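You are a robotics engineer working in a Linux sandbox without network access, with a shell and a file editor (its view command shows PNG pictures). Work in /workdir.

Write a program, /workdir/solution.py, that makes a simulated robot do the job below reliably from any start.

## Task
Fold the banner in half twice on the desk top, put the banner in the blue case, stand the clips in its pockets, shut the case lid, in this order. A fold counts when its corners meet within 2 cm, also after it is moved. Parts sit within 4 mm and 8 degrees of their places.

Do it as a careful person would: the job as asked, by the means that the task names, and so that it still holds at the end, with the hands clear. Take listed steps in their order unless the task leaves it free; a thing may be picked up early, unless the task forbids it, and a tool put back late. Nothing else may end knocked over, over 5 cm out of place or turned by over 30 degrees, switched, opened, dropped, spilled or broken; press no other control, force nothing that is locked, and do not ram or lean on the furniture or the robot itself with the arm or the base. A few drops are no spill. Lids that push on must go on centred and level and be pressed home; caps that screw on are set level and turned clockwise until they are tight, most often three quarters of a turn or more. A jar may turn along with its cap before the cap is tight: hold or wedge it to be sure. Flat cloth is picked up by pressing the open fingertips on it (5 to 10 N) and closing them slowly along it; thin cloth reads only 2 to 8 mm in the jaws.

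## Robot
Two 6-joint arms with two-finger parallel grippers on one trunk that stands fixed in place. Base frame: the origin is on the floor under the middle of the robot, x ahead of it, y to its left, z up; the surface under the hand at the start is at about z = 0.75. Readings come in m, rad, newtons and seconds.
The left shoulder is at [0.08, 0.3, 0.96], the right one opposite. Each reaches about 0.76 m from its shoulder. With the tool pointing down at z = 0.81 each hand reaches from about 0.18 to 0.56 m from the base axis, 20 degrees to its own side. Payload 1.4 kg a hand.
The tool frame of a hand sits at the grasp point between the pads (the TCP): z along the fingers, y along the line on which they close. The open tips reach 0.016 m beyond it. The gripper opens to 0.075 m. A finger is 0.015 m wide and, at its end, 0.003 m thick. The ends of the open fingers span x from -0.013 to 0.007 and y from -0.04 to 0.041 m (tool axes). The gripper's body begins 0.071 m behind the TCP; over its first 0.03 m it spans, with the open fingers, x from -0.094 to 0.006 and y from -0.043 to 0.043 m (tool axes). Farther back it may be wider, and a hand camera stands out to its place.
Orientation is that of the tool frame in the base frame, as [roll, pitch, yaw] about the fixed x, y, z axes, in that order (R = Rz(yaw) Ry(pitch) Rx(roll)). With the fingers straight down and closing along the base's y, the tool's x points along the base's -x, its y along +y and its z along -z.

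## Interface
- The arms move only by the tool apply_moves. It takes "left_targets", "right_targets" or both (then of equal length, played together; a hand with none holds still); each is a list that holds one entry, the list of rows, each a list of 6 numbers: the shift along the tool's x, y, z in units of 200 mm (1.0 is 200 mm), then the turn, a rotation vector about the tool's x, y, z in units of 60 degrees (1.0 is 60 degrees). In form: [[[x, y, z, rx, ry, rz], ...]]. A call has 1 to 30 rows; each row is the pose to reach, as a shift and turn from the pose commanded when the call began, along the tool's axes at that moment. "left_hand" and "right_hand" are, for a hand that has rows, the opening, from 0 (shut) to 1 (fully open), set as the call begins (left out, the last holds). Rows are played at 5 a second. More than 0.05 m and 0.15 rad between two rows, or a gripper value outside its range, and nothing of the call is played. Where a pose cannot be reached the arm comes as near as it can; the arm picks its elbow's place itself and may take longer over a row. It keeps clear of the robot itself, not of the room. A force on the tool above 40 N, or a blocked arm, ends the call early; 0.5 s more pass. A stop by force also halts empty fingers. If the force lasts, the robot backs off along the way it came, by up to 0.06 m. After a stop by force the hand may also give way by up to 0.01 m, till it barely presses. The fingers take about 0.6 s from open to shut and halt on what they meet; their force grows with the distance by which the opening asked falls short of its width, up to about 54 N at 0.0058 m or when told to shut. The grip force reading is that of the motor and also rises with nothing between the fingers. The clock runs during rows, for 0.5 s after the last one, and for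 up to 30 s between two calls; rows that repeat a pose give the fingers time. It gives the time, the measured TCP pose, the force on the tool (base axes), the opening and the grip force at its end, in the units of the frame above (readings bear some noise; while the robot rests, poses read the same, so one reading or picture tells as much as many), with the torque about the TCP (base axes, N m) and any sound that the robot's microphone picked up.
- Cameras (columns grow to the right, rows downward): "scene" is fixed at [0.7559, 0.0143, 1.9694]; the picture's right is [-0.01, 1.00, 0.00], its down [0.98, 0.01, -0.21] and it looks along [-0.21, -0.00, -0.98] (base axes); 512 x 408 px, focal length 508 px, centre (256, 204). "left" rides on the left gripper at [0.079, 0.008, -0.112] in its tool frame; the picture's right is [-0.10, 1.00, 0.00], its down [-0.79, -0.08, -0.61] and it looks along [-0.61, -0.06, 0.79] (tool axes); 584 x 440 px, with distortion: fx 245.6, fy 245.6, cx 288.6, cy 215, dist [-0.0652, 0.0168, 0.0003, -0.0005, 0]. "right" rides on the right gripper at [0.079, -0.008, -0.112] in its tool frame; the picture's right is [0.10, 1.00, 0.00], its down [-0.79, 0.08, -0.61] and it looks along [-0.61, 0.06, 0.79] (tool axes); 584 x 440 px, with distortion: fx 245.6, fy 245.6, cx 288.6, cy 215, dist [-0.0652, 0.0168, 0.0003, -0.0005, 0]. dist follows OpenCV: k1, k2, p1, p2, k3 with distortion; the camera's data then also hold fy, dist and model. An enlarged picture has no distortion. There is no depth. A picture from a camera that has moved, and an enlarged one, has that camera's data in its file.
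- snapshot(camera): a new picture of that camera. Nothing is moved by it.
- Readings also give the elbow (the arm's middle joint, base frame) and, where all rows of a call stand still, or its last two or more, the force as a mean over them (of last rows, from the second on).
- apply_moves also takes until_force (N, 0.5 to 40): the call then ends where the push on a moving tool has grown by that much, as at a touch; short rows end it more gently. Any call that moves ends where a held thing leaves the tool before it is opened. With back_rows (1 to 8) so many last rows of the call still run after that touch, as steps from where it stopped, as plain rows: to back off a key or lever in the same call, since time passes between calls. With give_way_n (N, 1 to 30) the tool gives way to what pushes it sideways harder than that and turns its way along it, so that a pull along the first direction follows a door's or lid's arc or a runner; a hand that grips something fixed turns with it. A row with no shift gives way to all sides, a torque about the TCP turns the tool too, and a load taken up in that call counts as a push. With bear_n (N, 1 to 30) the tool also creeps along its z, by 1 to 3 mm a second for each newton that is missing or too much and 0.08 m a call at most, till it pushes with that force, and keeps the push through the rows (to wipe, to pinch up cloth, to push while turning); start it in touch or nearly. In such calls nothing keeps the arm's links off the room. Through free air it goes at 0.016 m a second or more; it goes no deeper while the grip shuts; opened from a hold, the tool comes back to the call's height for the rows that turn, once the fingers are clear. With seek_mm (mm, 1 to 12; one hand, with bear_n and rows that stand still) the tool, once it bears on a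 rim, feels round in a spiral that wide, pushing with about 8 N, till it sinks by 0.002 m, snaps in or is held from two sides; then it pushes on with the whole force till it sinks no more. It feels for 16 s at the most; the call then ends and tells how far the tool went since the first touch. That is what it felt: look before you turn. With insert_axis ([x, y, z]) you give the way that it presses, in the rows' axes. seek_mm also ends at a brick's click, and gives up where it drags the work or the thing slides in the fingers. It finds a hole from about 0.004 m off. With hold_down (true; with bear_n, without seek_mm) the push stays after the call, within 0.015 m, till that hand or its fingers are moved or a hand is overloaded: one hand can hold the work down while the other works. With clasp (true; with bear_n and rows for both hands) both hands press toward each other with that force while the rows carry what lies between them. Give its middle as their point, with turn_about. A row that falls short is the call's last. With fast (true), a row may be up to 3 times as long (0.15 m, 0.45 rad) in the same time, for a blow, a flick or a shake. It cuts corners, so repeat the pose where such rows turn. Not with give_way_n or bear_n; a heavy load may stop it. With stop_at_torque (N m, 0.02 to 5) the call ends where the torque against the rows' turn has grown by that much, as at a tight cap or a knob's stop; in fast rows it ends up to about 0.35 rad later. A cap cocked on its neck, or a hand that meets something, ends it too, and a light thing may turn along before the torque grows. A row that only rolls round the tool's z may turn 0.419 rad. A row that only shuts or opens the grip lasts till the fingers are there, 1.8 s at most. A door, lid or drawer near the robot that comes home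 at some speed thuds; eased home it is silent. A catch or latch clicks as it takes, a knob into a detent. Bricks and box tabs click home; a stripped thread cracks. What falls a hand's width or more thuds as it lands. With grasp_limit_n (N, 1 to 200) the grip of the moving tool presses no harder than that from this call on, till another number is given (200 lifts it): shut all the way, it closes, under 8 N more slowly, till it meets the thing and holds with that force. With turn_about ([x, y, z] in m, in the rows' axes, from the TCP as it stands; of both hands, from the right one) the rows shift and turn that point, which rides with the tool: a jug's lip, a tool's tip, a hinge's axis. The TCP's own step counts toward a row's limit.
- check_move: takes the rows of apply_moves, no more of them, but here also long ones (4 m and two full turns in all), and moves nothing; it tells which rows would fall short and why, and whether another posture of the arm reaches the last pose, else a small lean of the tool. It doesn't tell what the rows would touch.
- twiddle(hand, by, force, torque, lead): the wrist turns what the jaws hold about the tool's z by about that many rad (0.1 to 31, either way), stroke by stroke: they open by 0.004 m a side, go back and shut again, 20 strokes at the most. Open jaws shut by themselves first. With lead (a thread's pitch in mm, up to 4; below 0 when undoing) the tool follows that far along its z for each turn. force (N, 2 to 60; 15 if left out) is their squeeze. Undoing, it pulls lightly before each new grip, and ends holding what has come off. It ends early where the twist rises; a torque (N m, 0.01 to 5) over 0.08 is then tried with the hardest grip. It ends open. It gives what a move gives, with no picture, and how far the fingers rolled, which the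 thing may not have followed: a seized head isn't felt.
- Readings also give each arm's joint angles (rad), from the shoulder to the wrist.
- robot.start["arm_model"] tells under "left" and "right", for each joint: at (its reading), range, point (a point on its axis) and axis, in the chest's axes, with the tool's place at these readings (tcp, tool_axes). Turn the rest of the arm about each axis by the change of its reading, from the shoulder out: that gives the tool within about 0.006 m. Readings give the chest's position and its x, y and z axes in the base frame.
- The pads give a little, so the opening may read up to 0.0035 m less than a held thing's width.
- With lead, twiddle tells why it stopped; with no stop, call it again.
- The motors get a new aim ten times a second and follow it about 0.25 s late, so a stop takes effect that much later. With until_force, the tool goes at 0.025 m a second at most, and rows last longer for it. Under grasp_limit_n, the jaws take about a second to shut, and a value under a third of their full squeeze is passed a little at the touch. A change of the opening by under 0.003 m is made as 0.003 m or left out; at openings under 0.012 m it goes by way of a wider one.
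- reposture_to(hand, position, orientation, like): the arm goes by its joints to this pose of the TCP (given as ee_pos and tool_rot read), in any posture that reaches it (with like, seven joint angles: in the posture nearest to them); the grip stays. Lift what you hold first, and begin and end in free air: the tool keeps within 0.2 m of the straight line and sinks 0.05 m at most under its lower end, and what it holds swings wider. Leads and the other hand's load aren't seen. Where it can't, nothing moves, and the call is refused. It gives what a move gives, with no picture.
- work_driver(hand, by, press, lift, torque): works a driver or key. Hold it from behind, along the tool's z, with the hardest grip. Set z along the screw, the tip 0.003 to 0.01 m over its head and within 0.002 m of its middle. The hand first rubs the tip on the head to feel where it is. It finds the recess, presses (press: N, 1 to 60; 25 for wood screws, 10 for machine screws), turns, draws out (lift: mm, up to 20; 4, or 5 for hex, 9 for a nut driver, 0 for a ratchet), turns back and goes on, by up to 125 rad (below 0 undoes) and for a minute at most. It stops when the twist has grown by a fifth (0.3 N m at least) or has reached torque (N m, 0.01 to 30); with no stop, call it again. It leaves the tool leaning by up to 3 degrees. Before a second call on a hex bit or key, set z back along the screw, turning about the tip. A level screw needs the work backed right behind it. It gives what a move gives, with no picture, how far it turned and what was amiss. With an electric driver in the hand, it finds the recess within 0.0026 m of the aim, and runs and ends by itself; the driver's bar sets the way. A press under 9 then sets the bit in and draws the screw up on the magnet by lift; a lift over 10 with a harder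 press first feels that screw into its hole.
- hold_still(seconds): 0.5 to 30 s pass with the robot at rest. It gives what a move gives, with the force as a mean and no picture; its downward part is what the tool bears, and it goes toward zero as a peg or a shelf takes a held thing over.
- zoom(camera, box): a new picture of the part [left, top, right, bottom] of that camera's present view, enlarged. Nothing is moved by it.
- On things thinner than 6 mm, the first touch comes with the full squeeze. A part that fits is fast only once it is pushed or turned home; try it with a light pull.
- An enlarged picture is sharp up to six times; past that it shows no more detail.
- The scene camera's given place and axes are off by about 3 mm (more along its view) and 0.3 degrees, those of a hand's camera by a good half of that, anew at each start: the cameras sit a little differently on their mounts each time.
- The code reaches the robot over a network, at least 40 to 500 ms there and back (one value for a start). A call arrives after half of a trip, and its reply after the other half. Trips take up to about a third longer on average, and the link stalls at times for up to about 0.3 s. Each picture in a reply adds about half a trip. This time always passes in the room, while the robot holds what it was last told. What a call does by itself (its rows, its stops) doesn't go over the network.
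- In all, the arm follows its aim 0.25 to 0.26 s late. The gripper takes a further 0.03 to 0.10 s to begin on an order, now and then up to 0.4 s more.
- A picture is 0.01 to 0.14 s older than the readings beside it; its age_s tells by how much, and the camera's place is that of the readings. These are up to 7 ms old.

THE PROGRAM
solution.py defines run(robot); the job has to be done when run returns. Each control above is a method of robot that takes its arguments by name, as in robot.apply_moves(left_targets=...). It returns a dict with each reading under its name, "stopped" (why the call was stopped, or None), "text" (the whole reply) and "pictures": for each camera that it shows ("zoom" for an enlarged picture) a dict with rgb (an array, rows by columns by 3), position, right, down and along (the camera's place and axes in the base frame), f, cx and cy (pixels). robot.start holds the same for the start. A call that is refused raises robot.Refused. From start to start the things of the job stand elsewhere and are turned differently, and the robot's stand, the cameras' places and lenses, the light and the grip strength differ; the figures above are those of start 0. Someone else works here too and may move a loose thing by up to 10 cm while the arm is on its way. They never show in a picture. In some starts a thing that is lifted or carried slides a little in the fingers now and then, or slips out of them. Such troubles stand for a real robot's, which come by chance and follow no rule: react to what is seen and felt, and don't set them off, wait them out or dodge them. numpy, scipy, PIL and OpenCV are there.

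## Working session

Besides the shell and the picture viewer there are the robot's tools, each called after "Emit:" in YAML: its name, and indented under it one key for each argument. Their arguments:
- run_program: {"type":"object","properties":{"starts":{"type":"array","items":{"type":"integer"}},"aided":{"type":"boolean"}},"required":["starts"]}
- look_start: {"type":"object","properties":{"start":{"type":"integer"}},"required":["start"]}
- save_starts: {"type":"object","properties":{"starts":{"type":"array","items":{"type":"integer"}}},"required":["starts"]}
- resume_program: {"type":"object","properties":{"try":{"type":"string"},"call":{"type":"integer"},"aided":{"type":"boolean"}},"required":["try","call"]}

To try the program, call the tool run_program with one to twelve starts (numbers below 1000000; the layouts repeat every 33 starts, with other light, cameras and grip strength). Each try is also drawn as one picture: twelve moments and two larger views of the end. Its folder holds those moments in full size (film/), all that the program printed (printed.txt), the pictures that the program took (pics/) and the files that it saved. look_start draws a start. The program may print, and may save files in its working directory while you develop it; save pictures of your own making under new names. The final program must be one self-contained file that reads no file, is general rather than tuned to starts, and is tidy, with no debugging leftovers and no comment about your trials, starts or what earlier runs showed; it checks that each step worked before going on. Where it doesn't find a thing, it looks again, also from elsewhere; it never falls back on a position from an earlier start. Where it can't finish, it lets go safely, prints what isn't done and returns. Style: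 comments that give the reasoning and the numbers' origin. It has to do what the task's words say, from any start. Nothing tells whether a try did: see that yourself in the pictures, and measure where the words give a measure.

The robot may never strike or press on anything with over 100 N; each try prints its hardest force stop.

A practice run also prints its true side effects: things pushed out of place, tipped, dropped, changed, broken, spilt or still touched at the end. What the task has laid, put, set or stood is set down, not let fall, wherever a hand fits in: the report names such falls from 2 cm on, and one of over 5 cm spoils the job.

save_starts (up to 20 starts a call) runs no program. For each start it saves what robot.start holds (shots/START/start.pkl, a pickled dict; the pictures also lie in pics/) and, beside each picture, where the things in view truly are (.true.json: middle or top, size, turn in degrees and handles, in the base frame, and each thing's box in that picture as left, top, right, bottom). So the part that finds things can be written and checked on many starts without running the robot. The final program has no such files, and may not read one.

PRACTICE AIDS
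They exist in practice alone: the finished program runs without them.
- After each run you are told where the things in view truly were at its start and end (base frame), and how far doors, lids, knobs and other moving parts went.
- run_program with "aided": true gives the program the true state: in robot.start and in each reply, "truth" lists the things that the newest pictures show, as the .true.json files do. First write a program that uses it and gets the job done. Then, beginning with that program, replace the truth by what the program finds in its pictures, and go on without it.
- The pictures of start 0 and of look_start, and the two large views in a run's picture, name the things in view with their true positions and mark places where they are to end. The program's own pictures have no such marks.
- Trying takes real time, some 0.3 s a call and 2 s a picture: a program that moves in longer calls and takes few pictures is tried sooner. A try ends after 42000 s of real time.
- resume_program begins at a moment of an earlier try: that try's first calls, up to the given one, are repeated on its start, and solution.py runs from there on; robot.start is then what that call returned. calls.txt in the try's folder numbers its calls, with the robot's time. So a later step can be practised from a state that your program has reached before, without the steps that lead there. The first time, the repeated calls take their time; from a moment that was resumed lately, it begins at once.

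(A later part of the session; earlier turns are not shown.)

View /workdir/v/a.png

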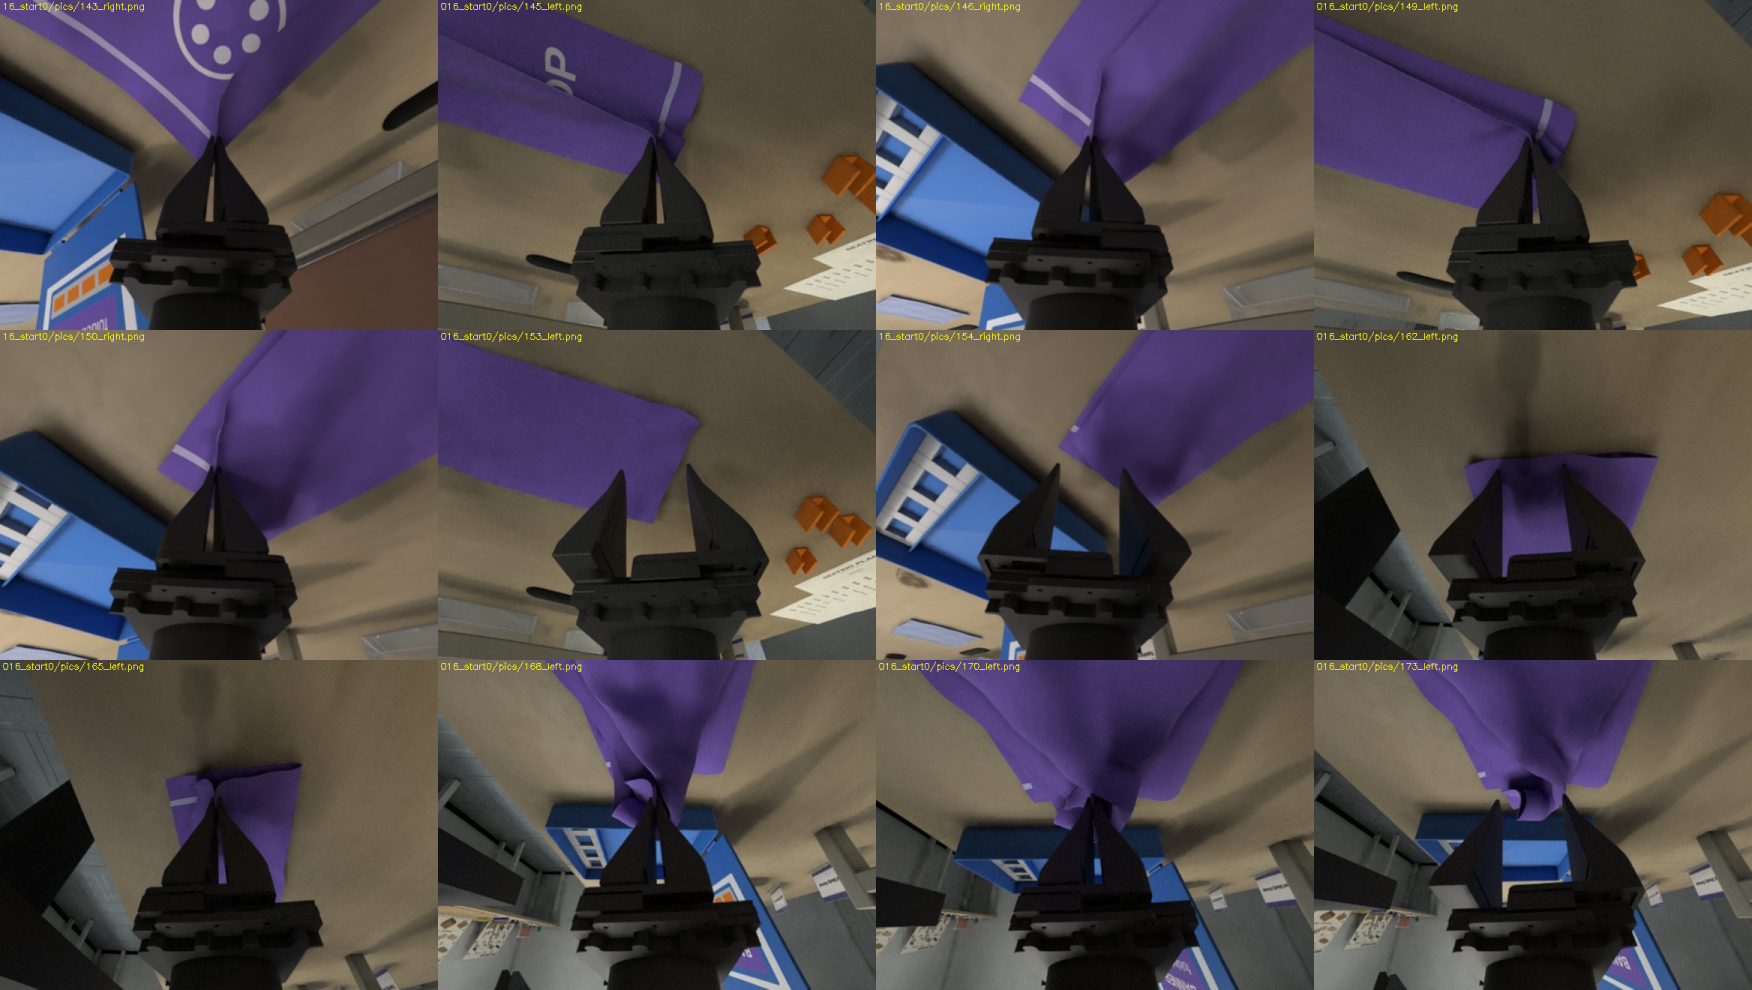

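```bash
cd /workdir && ls && wc -l src/*.py dev/*.py && cat src/10_motion.py
```

```text
__pycache__
dev
pics
runs
shots
solution.py
src
start0
v
   309 src/10_motion.py
   104 src/20_pictures.py
   132 src/25_fitting.py
    75 src/27_models.py
    90 src/30_bannerview.py
    44 src/35_clipview.py
   124 src/40_eyes.py
    91 src/45_calibration.py
    65 src/48_crew.py
   123 src/50_cloth.py
   103 src/55_spread.py
   189 src/70_clips.py
    46 src/80_lid.py
    21 dev/am.py
    52 dev/base0.py
    45 dev/cm.py
    28 dev/cm2.py
    37 dev/cm3.py
    19 dev/colstat.py
    96 dev/dbg.py
    17 dev/e1.py
    11 dev/e10.py
    81 dev/e11.py
    21 dev/e2.py
    21 dev/e3.py
    36 dev/e4.py
    34 dev/e5.py
    41 dev/e6.py
    16 dev/e7.py
     3 dev/e8.py
    52 dev/e9.py
    16 dev/kfit.py
    90 dev/mock.py
    20 dev/poseerr.py
    13 dev/sheet.py
     6 dev/t1.py
    21 dev/t2.py
    17 dev/t3.py
    18 dev/t4.py
    18 dev/tv.py
  2345 total
from copy import copy
from functools import lru_cache
from itertools import permutations, product

import numpy as np
import cv2
from scipy import ndimage
from scipy.optimize import least_squares
from scipy.spatial.transform import Rotation

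# ---------------------------------------------------------------------------------------------
# Geometry of the arms
# ---------------------------------------------------------------------------------------------

HANDS = ("left", "right")
SIDE = {"left": 1.0, "right": -1.0}
OTHER = {"left": "right", "right": "left"}
DESK_Z = 0.75
TIP = 0.016  # the fingertips reach this far beyond the TCP
FULL_GAP = 0.075
ROW_TIME, LONGEST_ROW = 0.2, 0.11
UP = np.array([0.0, 0.0, 1.0])
POINTING_DOWN = np.diag([-1.0, 1.0, -1.0])

# Link sizes and joint ranges, read off robot.start["arm_model"].
ARM_ROOT = {hand: np.array([0.06, 0.3 * SIDE[hand]]) for hand in HANDS}
SHOULDER_OUT, SHOULDER_Z = 0.02, 0.96
UPPER_ARM, FOREARM, WRIST_LINK, ELBOW_ZERO = 0.264, 0.2523, 0.074, 0.240
WRIST_TO_TCP = np.array([0.0437, 0.0, 0.1664])
JOINT_LOW = np.array([-2.58, -1.536, 0.30, -1.536, -1.536, -2.059])
JOINT_HIGH = np.array([2.58, 2.059, 3.054, 1.536, 1.536, 2.059])
# Friction stops each joint short of its command; this is four fifths of that angle, so as not to overshoot.
JOINT_DRAG = np.radians([0.25, 1.0, 0.8, 0.6, 0.35, 0.6])
# Spheres (x, y, z, radius in the tool's axes) round wrist, gripper, fingers and camera, sized from pictures.
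HAND_SPHERES = np.array([[-0.044, 0, -0.166, 0.045], [-0.044, 0, -0.115, 0.052], [-0.04, 0.035, -0.07, 0.035],
                         [-0.04, -0.035, -0.07, 0.035], [-0.02, 0.035, -0.03, 0.022], [-0.02, -0.035, -0.03, 0.022],
                         [-0.003, 0.025, 0.004, 0.012], [-0.003, -0.025, 0.004, 0.012], [0.035, 0, -0.125, 0.022],
                         [0.079, 0, -0.112, 0.025]])


class Trouble(Exception):
    """A step failed in a way that the program cannot mend."""


def unit(v):
    return np.asarray(v, float) / (np.linalg.norm(v) + 1e-12)


def norm(v):
    return float(np.linalg.norm(v))


def wrap(angle, period=2 * np.pi):
    return (angle + period / 2) % period - period / 2


def bearing(v):
    return float(np.arctan2(v[1], v[0]))


def heading(angle):
    return np.array([np.cos(angle), np.sin(angle)])


def across(v):
    """The plane vector v turned a quarter turn to the left."""
    return np.array([-v[1], v[0]])


def at(xy, height):
    """The point this high above the desk."""
    return np.array([xy[0], xy[1], DESK_Z + height])


def turn(rotvec):
    return Rotation.from_rotvec(rotvec).as_matrix()


def turn_between(a, b):
    """Rotation vector, in base axes, that takes orientation a to b."""
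    return Rotation.from_matrix(b @ a.T).as_rotvec()


def tool(yaw, tilt=0.0, toward=None):
    """Fingers down, closing across the direction yaw, then swung out by tilt toward a bearing."""
    toward = yaw if toward is None else toward
    axis = np.array([np.sin(toward), -np.cos(toward), 0.0])
    return turn(axis * tilt) @ turn(UP * yaw) @ POINTING_DOWN


def outward(hand, point):
    """The bearing of a point as seen from the arm's first joint."""
    return bearing(np.asarray(point)[:2] - ARM_ROOT[hand])


def joints_for(hand, position, axes):
    """Inverse kinematics: the six joint angles, and by how far (m) the pose is beyond the stretched arm."""
    wrist = position - axes @ WRIST_TO_TCP
    swing = outward(hand, wrist)
    local = turn(-UP * swing) @ axes
    sideways = np.arcsin(np.clip(local[1, 2], -1, 1))
    pitch = np.arctan2(local[0, 2], local[2, 2]) % (2 * np.pi)
    roll = bearing(((turn([0, pitch, 0]) @ turn([-sideways, 0, 0])).T @ local)[:, 0])
    out = norm(wrist[:2] - ARM_ROOT[hand]) - SHOULDER_OUT - WRIST_LINK * np.sin(pitch)
    up = wrist[2] - SHOULDER_Z - WRIST_LINK * np.cos(pitch)
    span = np.hypot(out, up)
    bend = np.arccos(np.clip((span**2 - UPPER_ARM**2 - FOREARM**2) / (2 * UPPER_ARM * FOREARM), -1, 1))
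    shoulder = np.arctan2(out, up) - np.arctan2(FOREARM * np.sin(bend), UPPER_ARM + FOREARM * np.cos(bend))
    elbow = bend + ELBOW_ZERO
    joints = np.array([swing, shoulder, elbow, wrap(pitch - shoulder - elbow), sideways, roll])
    return joints, max(0.0, span - UPPER_ARM - FOREARM)


def pose_for(hand, joints):
    """Forward kinematics."""
    swing, shoulder, elbow, wrist, sideways, roll = joints
    slopes = np.array([shoulder, shoulder + elbow - ELBOW_ZERO, shoulder + elbow + wrist])
    links = np.array([UPPER_ARM, FOREARM, WRIST_LINK])
    centre = np.append(ARM_ROOT[hand] + heading(swing) * (SHOULDER_OUT + links @ np.sin(slopes)),
                       SHOULDER_Z + links @ np.cos(slopes))
    axes = turn(UP * swing) @ turn([0, slopes[2], 0]) @ turn([-sideways, 0, 0]) @ turn(UP * roll)
    return centre + axes @ WRIST_TO_TCP, axes


def jacobian(hand, joints):
    """Shift and turn of the tool (rows) for each joint (columns)."""
    position, axes = pose_for(hand, joints)
    nudged = [pose_for(hand, joints + 1e-5 * step) for step in np.eye(6)]
    return np.array([np.append(p - position, turn_between(axes, r)) for p, r in nudged]).T / 1e-5


def joint_room(hand, position, axes):
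    """How far (rad) the joint nearest to a limit stays from it at this pose; below 0 if out of reach."""
    joints, beyond = joints_for(hand, position, axes)
    return float(np.minimum(joints - JOINT_LOW, JOINT_HIGH - joints).min()) - 10 * beyond


def blend(a, b, share):
    return a[0] + (b[0] - a[0]) * share, turn(turn_between(a[1], b[1]) * share) @ a[1]


def stride(a, b):
    """The distance between two poses; as in a row's limits, 3 rad count as a metre."""
    return max(norm(b[0] - a[0]), norm(turn_between(a[1], b[1])) / 3)


def within_reach(hand, pose):
    """The pose, with the fingers swung outward as far as it takes to keep the joints off their limits."""
    point, axes = pose
    pivot = np.append(-across(heading(outward(hand, point))), 0)
    best, most = pose, -np.inf
    for tilt in np.arange(0, 1.2, 0.03):
        leaning = turn(pivot * tilt) @ axes
        room = joint_room(hand, point, leaning)
        if room > 0.05:
            return point, leaning
        if room > most + 0.01:
            best, most = (point, leaning), room
    return best


def swung(hand, a, b, share):
    """A pose between a and b on an arc round the arm's root, on which no joint turns the long way round."""
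    polar = [np.array([outward(hand, p), norm(p[:2] - ARM_ROOT[hand]), p[2]]) for p, _ in (a, b)]
    swing, radius, z = polar[0] + share * (polar[1] - polar[0])
    joints = [joints_for(hand, *pose)[0] for pose in (a, b)]
    axes = pose_for(hand, joints[0] + share * (joints[1] - joints[0]))[1]
    return np.append(ARM_ROOT[hand] + radius * heading(swing), z), axes


def arm_spheres(hand, pose):
    """Middles and radii of spheres that hold the arm from the elbow on."""
    point, axes = pose
    swing, shoulder, elbow, wrist = joints_for(hand, point, axes)[0][:4]

    def along(slope):
        return np.append(np.sin(slope) * heading(swing), np.cos(slope))

    joint = np.append(ARM_ROOT[hand] + SHOULDER_OUT * heading(swing), SHOULDER_Z) + UPPER_ARM * along(shoulder)
    forearm = joint + np.outer(np.linspace(0, FOREARM, 5), along(shoulder + elbow - ELBOW_ZERO))
    motor = point - axes @ WRIST_TO_TCP + 0.055 * along(shoulder + elbow + wrist - np.pi / 2)
    middles = np.vstack([forearm, motor, point + HAND_SPHERES[:, :3] @ axes.T])
    return middles, np.concatenate([[0.05] * 5, [0.042], HAND_SPHERES[:, 3]])


def yaw_of(axes):
    """The yaw that tool() was given, for a tool that leans by less than a quarter turn."""
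    lean = np.cross(axes[:, 2], -UP)
    return bearing(turn(unit(lean) * np.arccos(np.clip(-axes[2, 2], -1, 1))) @ -axes[:, 0])


def upright(hand, point, yaw=None, room=0.15):
    """The pose at a point with the fingers as near to vertical as the reach allows."""
    point, out = np.array(point, float), outward(hand, point)
    yaw = out if yaw is None else out + np.clip(wrap(yaw - out), -1.8, 1.8)
    poses = [(point, tool(yaw, tilt, out)) for tilt in np.arange(0, 1.6, 0.04)]
    rooms = [min(joint_room(hand, *pose), room) for pose in poses]
    return poses[int(np.argmax(rooms))]


class Arms:
    """Moves the hands to true poses in the base frame, making up for the joints' zero errors and friction."""

    def __init__(self, robot):
        self.robot = robot
        self.state = robot.start
        self.zero_error = {hand: np.zeros(6) for hand in HANDS}
        self.sent, self.aim, self.lead = {}, {}, {}
        for hand in HANDS:
            self.take_reading_as_aim(hand)

    def reading(self, hand):
        axes = Rotation.from_euler("xyz", self.state[hand + "_tool_rot"]).as_matrix()
        return np.array(self.state[hand + "_ee_pos"]), axes

    def joints(self, hand):
        return joints_for(hand, *self.reading(hand))[0] + self.zero_error[hand]

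    def pose(self, hand):
        return pose_for(hand, self.joints(hand))

    def gap(self, hand):
        return self.state[hand + "_finger_gap"]

    def set_zero_error(self, hand, zero_error):
        self.aim[hand] = pose_for(hand, joints_for(hand, *self.aim[hand])[0] + zero_error - self.zero_error[hand])
        self.zero_error[hand] = zero_error

    def take_reading_as_aim(self, hand):
        self.sent[hand], self.aim[hand], self.lead[hand] = self.reading(hand), self.pose(hand), np.zeros(6)

    def _commands(self, hand, poses):
        """The poses to ask for: each joint's command leads by its drag in the direction in which it moves."""
        commands, before = [], joints_for(hand, *self.aim[hand])[0]
        for pose in poses:
            joints, lead = joints_for(hand, *pose)[0], self.lead[hand]
            self.lead[hand] = np.clip(lead + 3 * (joints - before), np.minimum(lead, -JOINT_DRAG), np.maximum(lead, JOINT_DRAG))
            commands.append(pose_for(hand, np.clip(joints + self.lead[hand] - self.zero_error[hand], JOINT_LOW, JOINT_HIGH)))
            before = joints
        return commands

    def play(self, rows, gaps=None, **options):
        """One call of apply_moves. Returns why it was stopped, if it was."""
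        commands = {hand: self._commands(hand, poses) for hand, poses in rows.items()}
        for hand, poses in commands.items():
            origin, axes = self.sent[hand]
            options[hand + "_targets"] = [[
                (axes.T @ (p - origin) / 0.2).tolist() + (axes.T @ turn_between(axes, r) / (np.pi / 3)).tolist()
                for p, r in poses]]
            if max(map(stride, [self.sent[hand]] + poses, poses)) > 0.049:
                options["fast"] = True
        for hand, gap in (gaps or {}).items():
            options[hand + "_hand"] = float(np.clip(gap / FULL_GAP, 0, 1))
        self.state = self.robot.apply_moves(**options)
        for hand, poses in rows.items():
            if self.state["stopped"]:
                self.take_reading_as_aim(hand)
            else:
                self.sent[hand], self.aim[hand] = commands[hand][-1], poses[-1]
        return self.state["stopped"]

    def follow(self, paths, speed=0.2, gaps=None, wait=0, **options):
        """Move the hands in step through their waypoints; speed is in m/s, or a list with one for each leg."""
        legs = len(next(iter(paths.values())))
        rows = {hand: [] for hand in paths}
        for leg, pace in enumerate(np.broadcast_to(speed, legs)):
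            ends = {hand: (path[leg - 1] if leg else self.aim[hand], path[leg]) for hand, path in paths.items()}
            count = max(1, int(np.ceil(max(stride(*pair) for pair in ends.values()) / (ROW_TIME * pace))))
            shares = np.arange(1, count + 1) / count
            if leg == legs - 1 and pace > 0.15:
                shares = np.insert(shares, -1, 1 - 0.25 / count)  # a gentle stop, as the wrist trails
            for hand, pair in ends.items():
                rows[hand] += [within_reach(hand, blend(*pair, share)) for share in shares]
        return self.play_all(rows, gaps, wait, **options)

    def play_all(self, rows, gaps=None, wait=0, **options):
        """Any number of rows; a hand that has fewer waits for the other."""
        count = max(map(len, rows.values())) + wait
        steps = {hand: [self.aim[hand]] for hand in rows}
        for index in range(count):
            ends = {hand: (steps[hand][-1], poses[min(index, len(poses) - 1)]) for hand, poses in rows.items()}
            parts = 1 + int(max(stride(*pair) for pair in ends.values()) / LONGEST_ROW)
            for hand, pair in ends.items():
                steps[hand] += [blend(*pair, part / parts) for part in range(1, parts + 1)]
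        for first in range(1, len(next(iter(steps.values()))), 30):
            stopped = self.play({hand: poses[first:first + 30] for hand, poses in steps.items()}, gaps, **options)
            if stopped:
                return stopped
        return None

    def go(self, hand, *waypoints, gap=None, **options):
        return self.follow({hand: list(waypoints)}, gaps=None if gap is None else {hand: gap}, **options)

    def grip(self, gaps, **options):
        return self.play({hand: [self.aim[hand]] for hand in gaps}, gaps, **options)

    def settle(self, hands, tolerance=0.001, tries=4):
        """Nudge the joints' commands till the hands, which must be free of contact, rest at their aims."""
        for _ in range(tries):
            off = [hand for hand in hands if stride(self.pose(hand), self.aim[hand]) > tolerance]
            if not off:
                return
            for hand in off:
                miss = joints_for(hand, *self.aim[hand])[0] - self.joints(hand)
                way = np.sign(miss)
                # A joint sticks till its command is a whole drag ahead; what it already has of that counts.
                lead = way * np.maximum(way * (self.lead[hand] + miss), 0.8 * JOINT_DRAG)
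                self.lead[hand] = np.where(np.abs(miss) > 0.001, lead, self.lead[hand])
            self.play({hand: [self.aim[hand]] for hand in off})
```

```bash
cd /workdir && cat src/48_crew.py src/50_cloth.py src/55_spread.py
```

```text
# ---------------------------------------------------------------------------------------------
# Getting about
# ---------------------------------------------------------------------------------------------

TRAVEL_HEIGHT = 0.14  # of the TCP, clear of the case's walls, the clips and the crumpled banner


def raised(pose, by):
    return pose[0] + UP * by, pose[1]


class Crew:
    """Arms and eyes together: what every step of the job builds on."""

    def __init__(self, arms, eyes):
        self.arms, self.eyes = arms, eyes

    @property
    def case(self):
        return self.eyes.case

    @property
    def edge(self):
        """The desk's near edge, which the case stands a little way behind."""
        return self.eyes.first_case.place[0] - 0.175

    def route(self, hand, goal, height):
        """Rows to a goal: up, round and down, drawn back toward the robot as far as the open lid requires."""
        start = self.arms.aim[hand]

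        def aloft(pose, back):
            point = np.append(pose[0][:2], max(pose[0][2], DESK_Z + height))
            if back == 0:
                return within_reach(hand, (point, pose[1]))
            point[0] = max(point[0] - back, min(point[0], 0.28))
            return upright(hand, point, yaw_of(pose[1]))

        def leg(a, b, speed, between=blend):
            count = int(np.ceil(stride(a, b) / (ROW_TIME * speed) - 0.01))
            return [within_reach(hand, between(a, b, step / count)) for step in range(1, count + 1)]

        best, most = None, -np.inf
        enough = min(0.035, *(self.case.clearance(hand, pose, walls=False) - 0.003 for pose in (start, goal)))
        for back in (0, 0.06, 0.12, 0.2, 0.3):
            corners = [start, aloft(start, 0), aloft(start, back), aloft(goal, back), aloft(goal, 0), goal]
            # The arm trails its rows and so cuts corners, which matters most on the way up and down.
            rows = leg(*corners[0:2], 0.22) + leg(*corners[1:3], 0.3)
            rows += leg(*corners[2:4], 0.42, lambda a, b, share: swung(hand, a, b, share))
            rows += leg(*corners[3:5], 0.3) + leg(*corners[4:6], 0.18) + [goal]
            room = min(self.case.clearance(hand, pose, walls=False) for pose in rows)
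            if room > most:
                best, most = rows, room
            if room >= enough:
                break
        if most < 0.015: log('TIGHT ROUTE', hand, round(most, 3), round(enough, 3))
        return best

    def travel(self, goals, gaps=None, height=TRAVEL_HEIGHT, wait=0):
        rows = {hand: self.route(hand, goal, height) for hand, goal in goals.items()}
        return self.arms.play_all(rows, gaps, wait)

    def park(self, hands=HANDS):
        away = {hand: PARKED[hand] for hand in hands if stride(self.arms.aim[hand], PARKED[hand]) > 0.01}
        if away:
            self.travel(away)
# ---------------------------------------------------------------------------------------------
# Handling cloth
# ---------------------------------------------------------------------------------------------

PINCH_OPENING = 0.05
PINCH_DEPTH = 0.017  # the arm gives about 0.4 N for each millimetre, so this presses with some 7 N


class Pinch:
    """A way for a hand to pinch the cloth at a place, and its cost: infinite where it cannot be done."""

    def __init__(self, case, hand, place, closing, slack=0.5, opening=PINCH_OPENING):
        self.hand, self.place, self.opening = hand, np.array(place), opening
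        self.cost, self.axes = np.inf, POINTING_DOWN
        out = outward(hand, place)
        # Tilted only about the line on which they close, both fingertips are equally low.
        for off, flip, tilt in product(np.radians(np.arange(-90, 90, 10)), (0, np.pi), np.arange(0, 0.62, 0.1)):
            yaw = out + wrap(closing + np.pi / 2 + off + flip - out)
            cost = abs(off) / slack + tilt / 0.4 + 0.2 * abs(yaw - out)
            if cost < self.cost and abs(yaw - out) < 1.85:
                axes = tool(yaw, tilt)
                poses = [(at(place, rise) - TIP * axes[:, 2], axes) for rise in (-0.015, 0.05)]
                if min(joint_room(hand, *pose) for pose in poses) > 0.1 and min(case.clearance(hand, pose) for pose in poses) > 0.012:
                    self.cost, self.axes = cost, axes

    def pose(self, rise, shift=(0, 0)):
        """The pose with the fingertips this far above the place."""
        return at(self.place + shift, rise) - TIP * self.axes[:, 2], self.axes


class ClothHands(Crew):
    """The moves that spreading, folding and stowing have in common."""

    yaws = {"left": None, "right": None}
    over_edge = False

    def holds(self, hand):
        """Shut on nothing the jaws read 0; a single layer reads about 0.8 mm."""
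        return self.arms.gap(hand) > 0.0004

    def pinch(self, pinches, hover=0.04):
        """Press the open fingertips on the cloth, close them slowly, and lift a little."""
        arms = self.arms
        self.travel({p.hand: p.pose(hover) for p in pinches}, {p.hand: p.opening for p in pinches})
        arms.follow({p.hand: [p.pose(0.012)] for p in pinches}, 0.1, wait=1)
        # Going on the same way, the joints keep the same lag, so what is off here can be taken out on the way down.
        shifts = {p.hand: (p.pose(0.012)[0] - arms.pose(p.hand)[0])[:2] for p in pinches}
        arms.follow({p.hand: [p.pose(-PINCH_DEPTH, shifts[p.hand])] for p in pinches}, 0.06)
        before={p.hand:mm(arms.pose(p.hand)[0]-p.pose(0)[0]) for p in pinches}; self.spy('press',[p.hand for p in pinches])
        shut = {p.hand: 0.0 for p in pinches}
        arms.grip(shut, grasp_limit_n=30)
        after={p.hand:mm(arms.pose(p.hand)[0]-p.pose(0)[0]) for p in pinches}
        arms.follow({p.hand: [p.pose(0.03)] for p in pinches}, 0.15)
        for p in pinches: log('pinch',p.hand[0],mm(p.place),'yaw',round(np.degrees(yaw_of(p.axes))),before[p.hand],after[p.hand],arms.gap(p.hand))
        self.spy('up',[p.hand for p in pinches])
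        return all(self.holds(p.hand) for p in pinches)

    def spy(self,tag,hands): pass

    def let_go(self, hands=HANDS):
        arms = self.arms
        arms.grip(dict.fromkeys(hands, 0.035))
        self.park(hands)

    def abreast(self, x, middle, span, height):
        """Poses for both hands side by side."""
        return {hand: upright(hand, at((x, middle + SIDE[hand] * span / 2), height), self.yaws[hand]) for hand in HANDS}

    def carry(self, stations, speed=0.2):
        """Both hands through a list of abreast() poses. Returns whether both still hold."""
        self.arms.follow({hand: [station[hand] for station in stations] for hand in HANDS}, speed)
        return all(map(self.holds, HANDS))

    def span(self):
        return norm(self.arms.pose("left")[0] - self.arms.pose("right")[0])

    def middle_for(self, span):
        """Where the hands' middle must be for the right one to stay clear of case and lid, even at the far end."""
        for aside in np.arange(0.08, 0.16, 0.01):
            middle = self.case.place[1] + CASE_HALF + aside + span / 2
            if self.case.clearance("right", self.abreast(self.edge + 0.3, middle, span, 0.03)["right"]) > 0.015:
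                break
        return middle

    def hang(self, expected):
        """Lift what both hands hold off the desk and draw it taut. Returns the span, or None if a hand lost it."""
        arms, x, height = self.arms, self.hang_x, 0.34
        slant = bearing(arms.aim["left"][0] - arms.aim["right"][0]) - np.pi / 2
        self.yaws = {hand: yaw_of(arms.aim[hand][1]) - slant for hand in HANDS}
        middle, span = self.middle_for(expected), min(self.span() - 0.01, expected - 0.04)
        lifted = {hand: upright(hand, at(np.array([min(arms.aim[hand][0][0], self.edge + 0.18), arms.aim[hand][0][1]]), 0.22),
                                yaw_of(arms.aim[hand][1])) for hand in HANDS}
        if not self.carry([lifted, self.abreast(x, middle, span, height)], 0.25):
            return None
        while span < 0.52:
            span += 0.025
            if not self.carry([self.abreast(x, middle, span, height)], 0.1):
                return None
            if self.span() < span - 0.016:
                break
        taut = self.span()
        log('taut',mm(taut),mm(span)); hung(self,'hang')
        self.shake({hand: arms.aim[hand] for hand in HANDS}, {hand: np.array([0.05, -0.015 * SIDE[hand], -0.03]) for hand in HANDS})
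        hung(self,'shaken'); self.eyes.from_hand('left')
        return taut

    def shake(self, poses, swing):
        rows = {hand: [within_reach(hand, (point + swing[hand] * share, axes)) for share in (1, 1, 0, 0, 1, 1, 0, 0, 1, 0)]
                for hand, (point, axes) in poses.items()}
        self.arms.play_all(rows, wait=6)

    @property
    def hang_x(self):
        return self.edge - 0.045 if self.over_edge else self.edge + 0.005

    def lay(self, span, depth, last=0.015):
        """Draw the hanging banner out over the desk, away from the robot; depth is how far it hangs."""
        x, middle, far = self.hang_x, self.middle_for(span), self.edge + 0.3
        stations = [(x, depth + 0.035), (x + 0.11, depth - 0.03)]
        if self.over_edge:
            stations = [(x, depth - 0.05), (x + 0.14, depth - 0.07)]
        stations += [(far - 0.04, max(0.07, last + 0.02)), (far, last)]
        return self.carry([self.abreast(out, middle, span - 0.005, height + TIP) for out, height in stations], 0.17)


class Spreader(ClothHands):
    """Opens the heap out: by a corner, then by the diagonal, then by a long edge."""

    def look(self):
        self.park()
        view = self.eyes.banner(); ban(self.eyes.robot.last); save_view(view)
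        return view

    def pinch_at(self, hand, tip, inset=0.029):
        """A blunt tip is gathered from its point inward; a narrow one is simply taken between the fingers."""
        if tip.angle < np.radians(50):
            return Pinch(self.case, hand, tip.place + 0.013 * tip.inward, bearing(tip.inward) + np.pi / 2, 0.6, 0.036)
        return Pinch(self.case, hand, tip.place + inset * tip.inward, bearing(tip.inward), slack=1.0)

    def take_diagonal(self, view):
        """Hung by a corner, the banner's lowest point is the opposite one: lay that down and take it too."""
        arms = self.arms
        choices = [(self.pinch_at("left", tip), tip) for tip in view.tips]
        pinch, tip = min(choices, key=lambda c: 0.3 * c[0].cost + c[1].angle - 5 * norm(c[1].place - view.middle))
        if pinch.cost == np.inf or not self.pinch([pinch]):
            return False
        x, y = self.edge + 0.12, max(self.case.place[1] + 0.22, -0.15)
        path = [(pinch.place, 0.3), ((x, y), 0.53), ((x, y + 0.1), 0.44), ((x, y + 0.3), 0.28), ((x, y + 0.44), 0.2)]
        path = [upright("left", at(*station)) for station in path]
        arms.go("left", *path[:2], speed=0.3, wait=2); hung(self,'single')
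        self.shake({"left": path[1]}, {"left": np.array([0.0, 0.05, -0.06])}); hung(self,'shaken')
        arms.go("left", *path[2:], speed=0.3)
        if not self.holds("left"):
            return False
        view = self.eyes.banner(); save_view(view)
        if not view.tips:
            return False
        tail = max(view.tips, key=lambda tip: norm(tip.place - arms.aim["left"][0][:2]))
        log('tail', mm(tail.place), mm(norm(at(tail.place, 0) - arms.pose("left")[0]))); ban(self.eyes.robot.last)
        pinch = self.pinch_at("right", tail)
        return pinch.cost < np.inf and self.pinch([pinch])

    def top_long_edge(self, view):
        """Laid by its diagonal the banner is two triangles, one on the other. Find the long edge of the upper one.

        Only the front is printed, so the upper triangle is the one whose apex looks like the part where both overlap.
        """
        if len(view.tips) < 3:
            return None
        right, left = (choose(view.tips, key=lambda tip: tip.place[1]) for choose in (min, max))
        along = unit(left.place - right.place)
        toward, middle = across(along), (left.place + right.place) / 2
        front_on_top = view.printed([middle - 0.14 * along + 0.03 * toward, middle + 0.14 * along + 0.03 * toward,
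                                     middle + 0.14 * toward]) > 0.04
        best, most = None, -np.inf
        for apex in view.tips:
            height, offset = (apex.place - middle) @ toward, (apex.place - middle) @ along
            if height > 0.1:
                near, far = (left, right) if offset > 0 else (right, left)
                short = unit(near.place - apex.place)
                inward = across(short) * np.sign(across(short) @ (far.place - apex.place))
                front = view.printed([apex.place + a * short + b * inward for a, b in ((0.01, 0.012), (0.09, 0.012), (0.09, 0.05), (0.01, 0.05))]) > 0.06
                worth = 1.0 * (front == front_on_top) + 5 * height - abs(apex.angle - np.pi / 2)
                if worth > most:
                    best, most = ((apex, far) if offset > 0 else (far, apex)), worth
        return best

    def near_long_edge(self, view):
        """Two square tips as far apart as the banner is long, with a nearly straight outline between them."""
        best, most = None, -np.inf
        for left, right in permutations(view.tips, 2):
            way = left.place - right.place
            # Counterclockwise, the outline runs from left to right along the near side.
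            between = np.take(view.line, np.arange(left.index, left.index + (right.index - left.index) % len(view.line)), 0, mode="wrap")
            if way[1] > 0.6 * norm(way) and 0.36 < norm(way) < LONG + 0.02 and len(between) < 440:
                worth = -abs(norm(way) - LONG) / 0.02 - (abs(left.angle - np.pi / 2) + abs(right.angle - np.pi / 2)) / 0.4
                log('edge', left.place.round(3), right.place.round(3), round(norm(way), 3), len(between), round(worth, 2))
                if worth > most:
                    best, most = (left, right), worth
        return best if most > -3 else None

    def take(self, tips):
        pinches = [self.pinch_at(hand, tip) for hand, tip in zip(HANDS, tips)]
        return max(pinch.cost for pinch in pinches) < np.inf and self.pinch(pinches)

    def hang_and_lay(self, expected, depth):
        span = self.hang(expected)
        return span is not None and self.lay(span, depth)

    def spread(self, rounds=5):
        """Returns the left and right end of a long edge that lies clean, once there is one."""
        by_diagonal = False
        for _ in range(rounds):
            view = self.look()
            tips = None if by_diagonal else self.near_long_edge(view)
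            if tips and view.area > 0.6 * LONG * SHORT and all(abs(tip.angle - np.pi / 2) < 0.35 for tip in tips):
                return tips
            tips = self.top_long_edge(view) if by_diagonal else tips
            log('ROUND', 'edge' if tips else 'diagonal', by_diagonal)
            if tips:
                by_diagonal = False
                self.take(tips) and self.hang_and_lay(0.35, 0.265)
            else:
                by_diagonal = self.take_diagonal(view) and self.hang_and_lay(0.44, 0.235)
            self.let_go()
        self.look()
```

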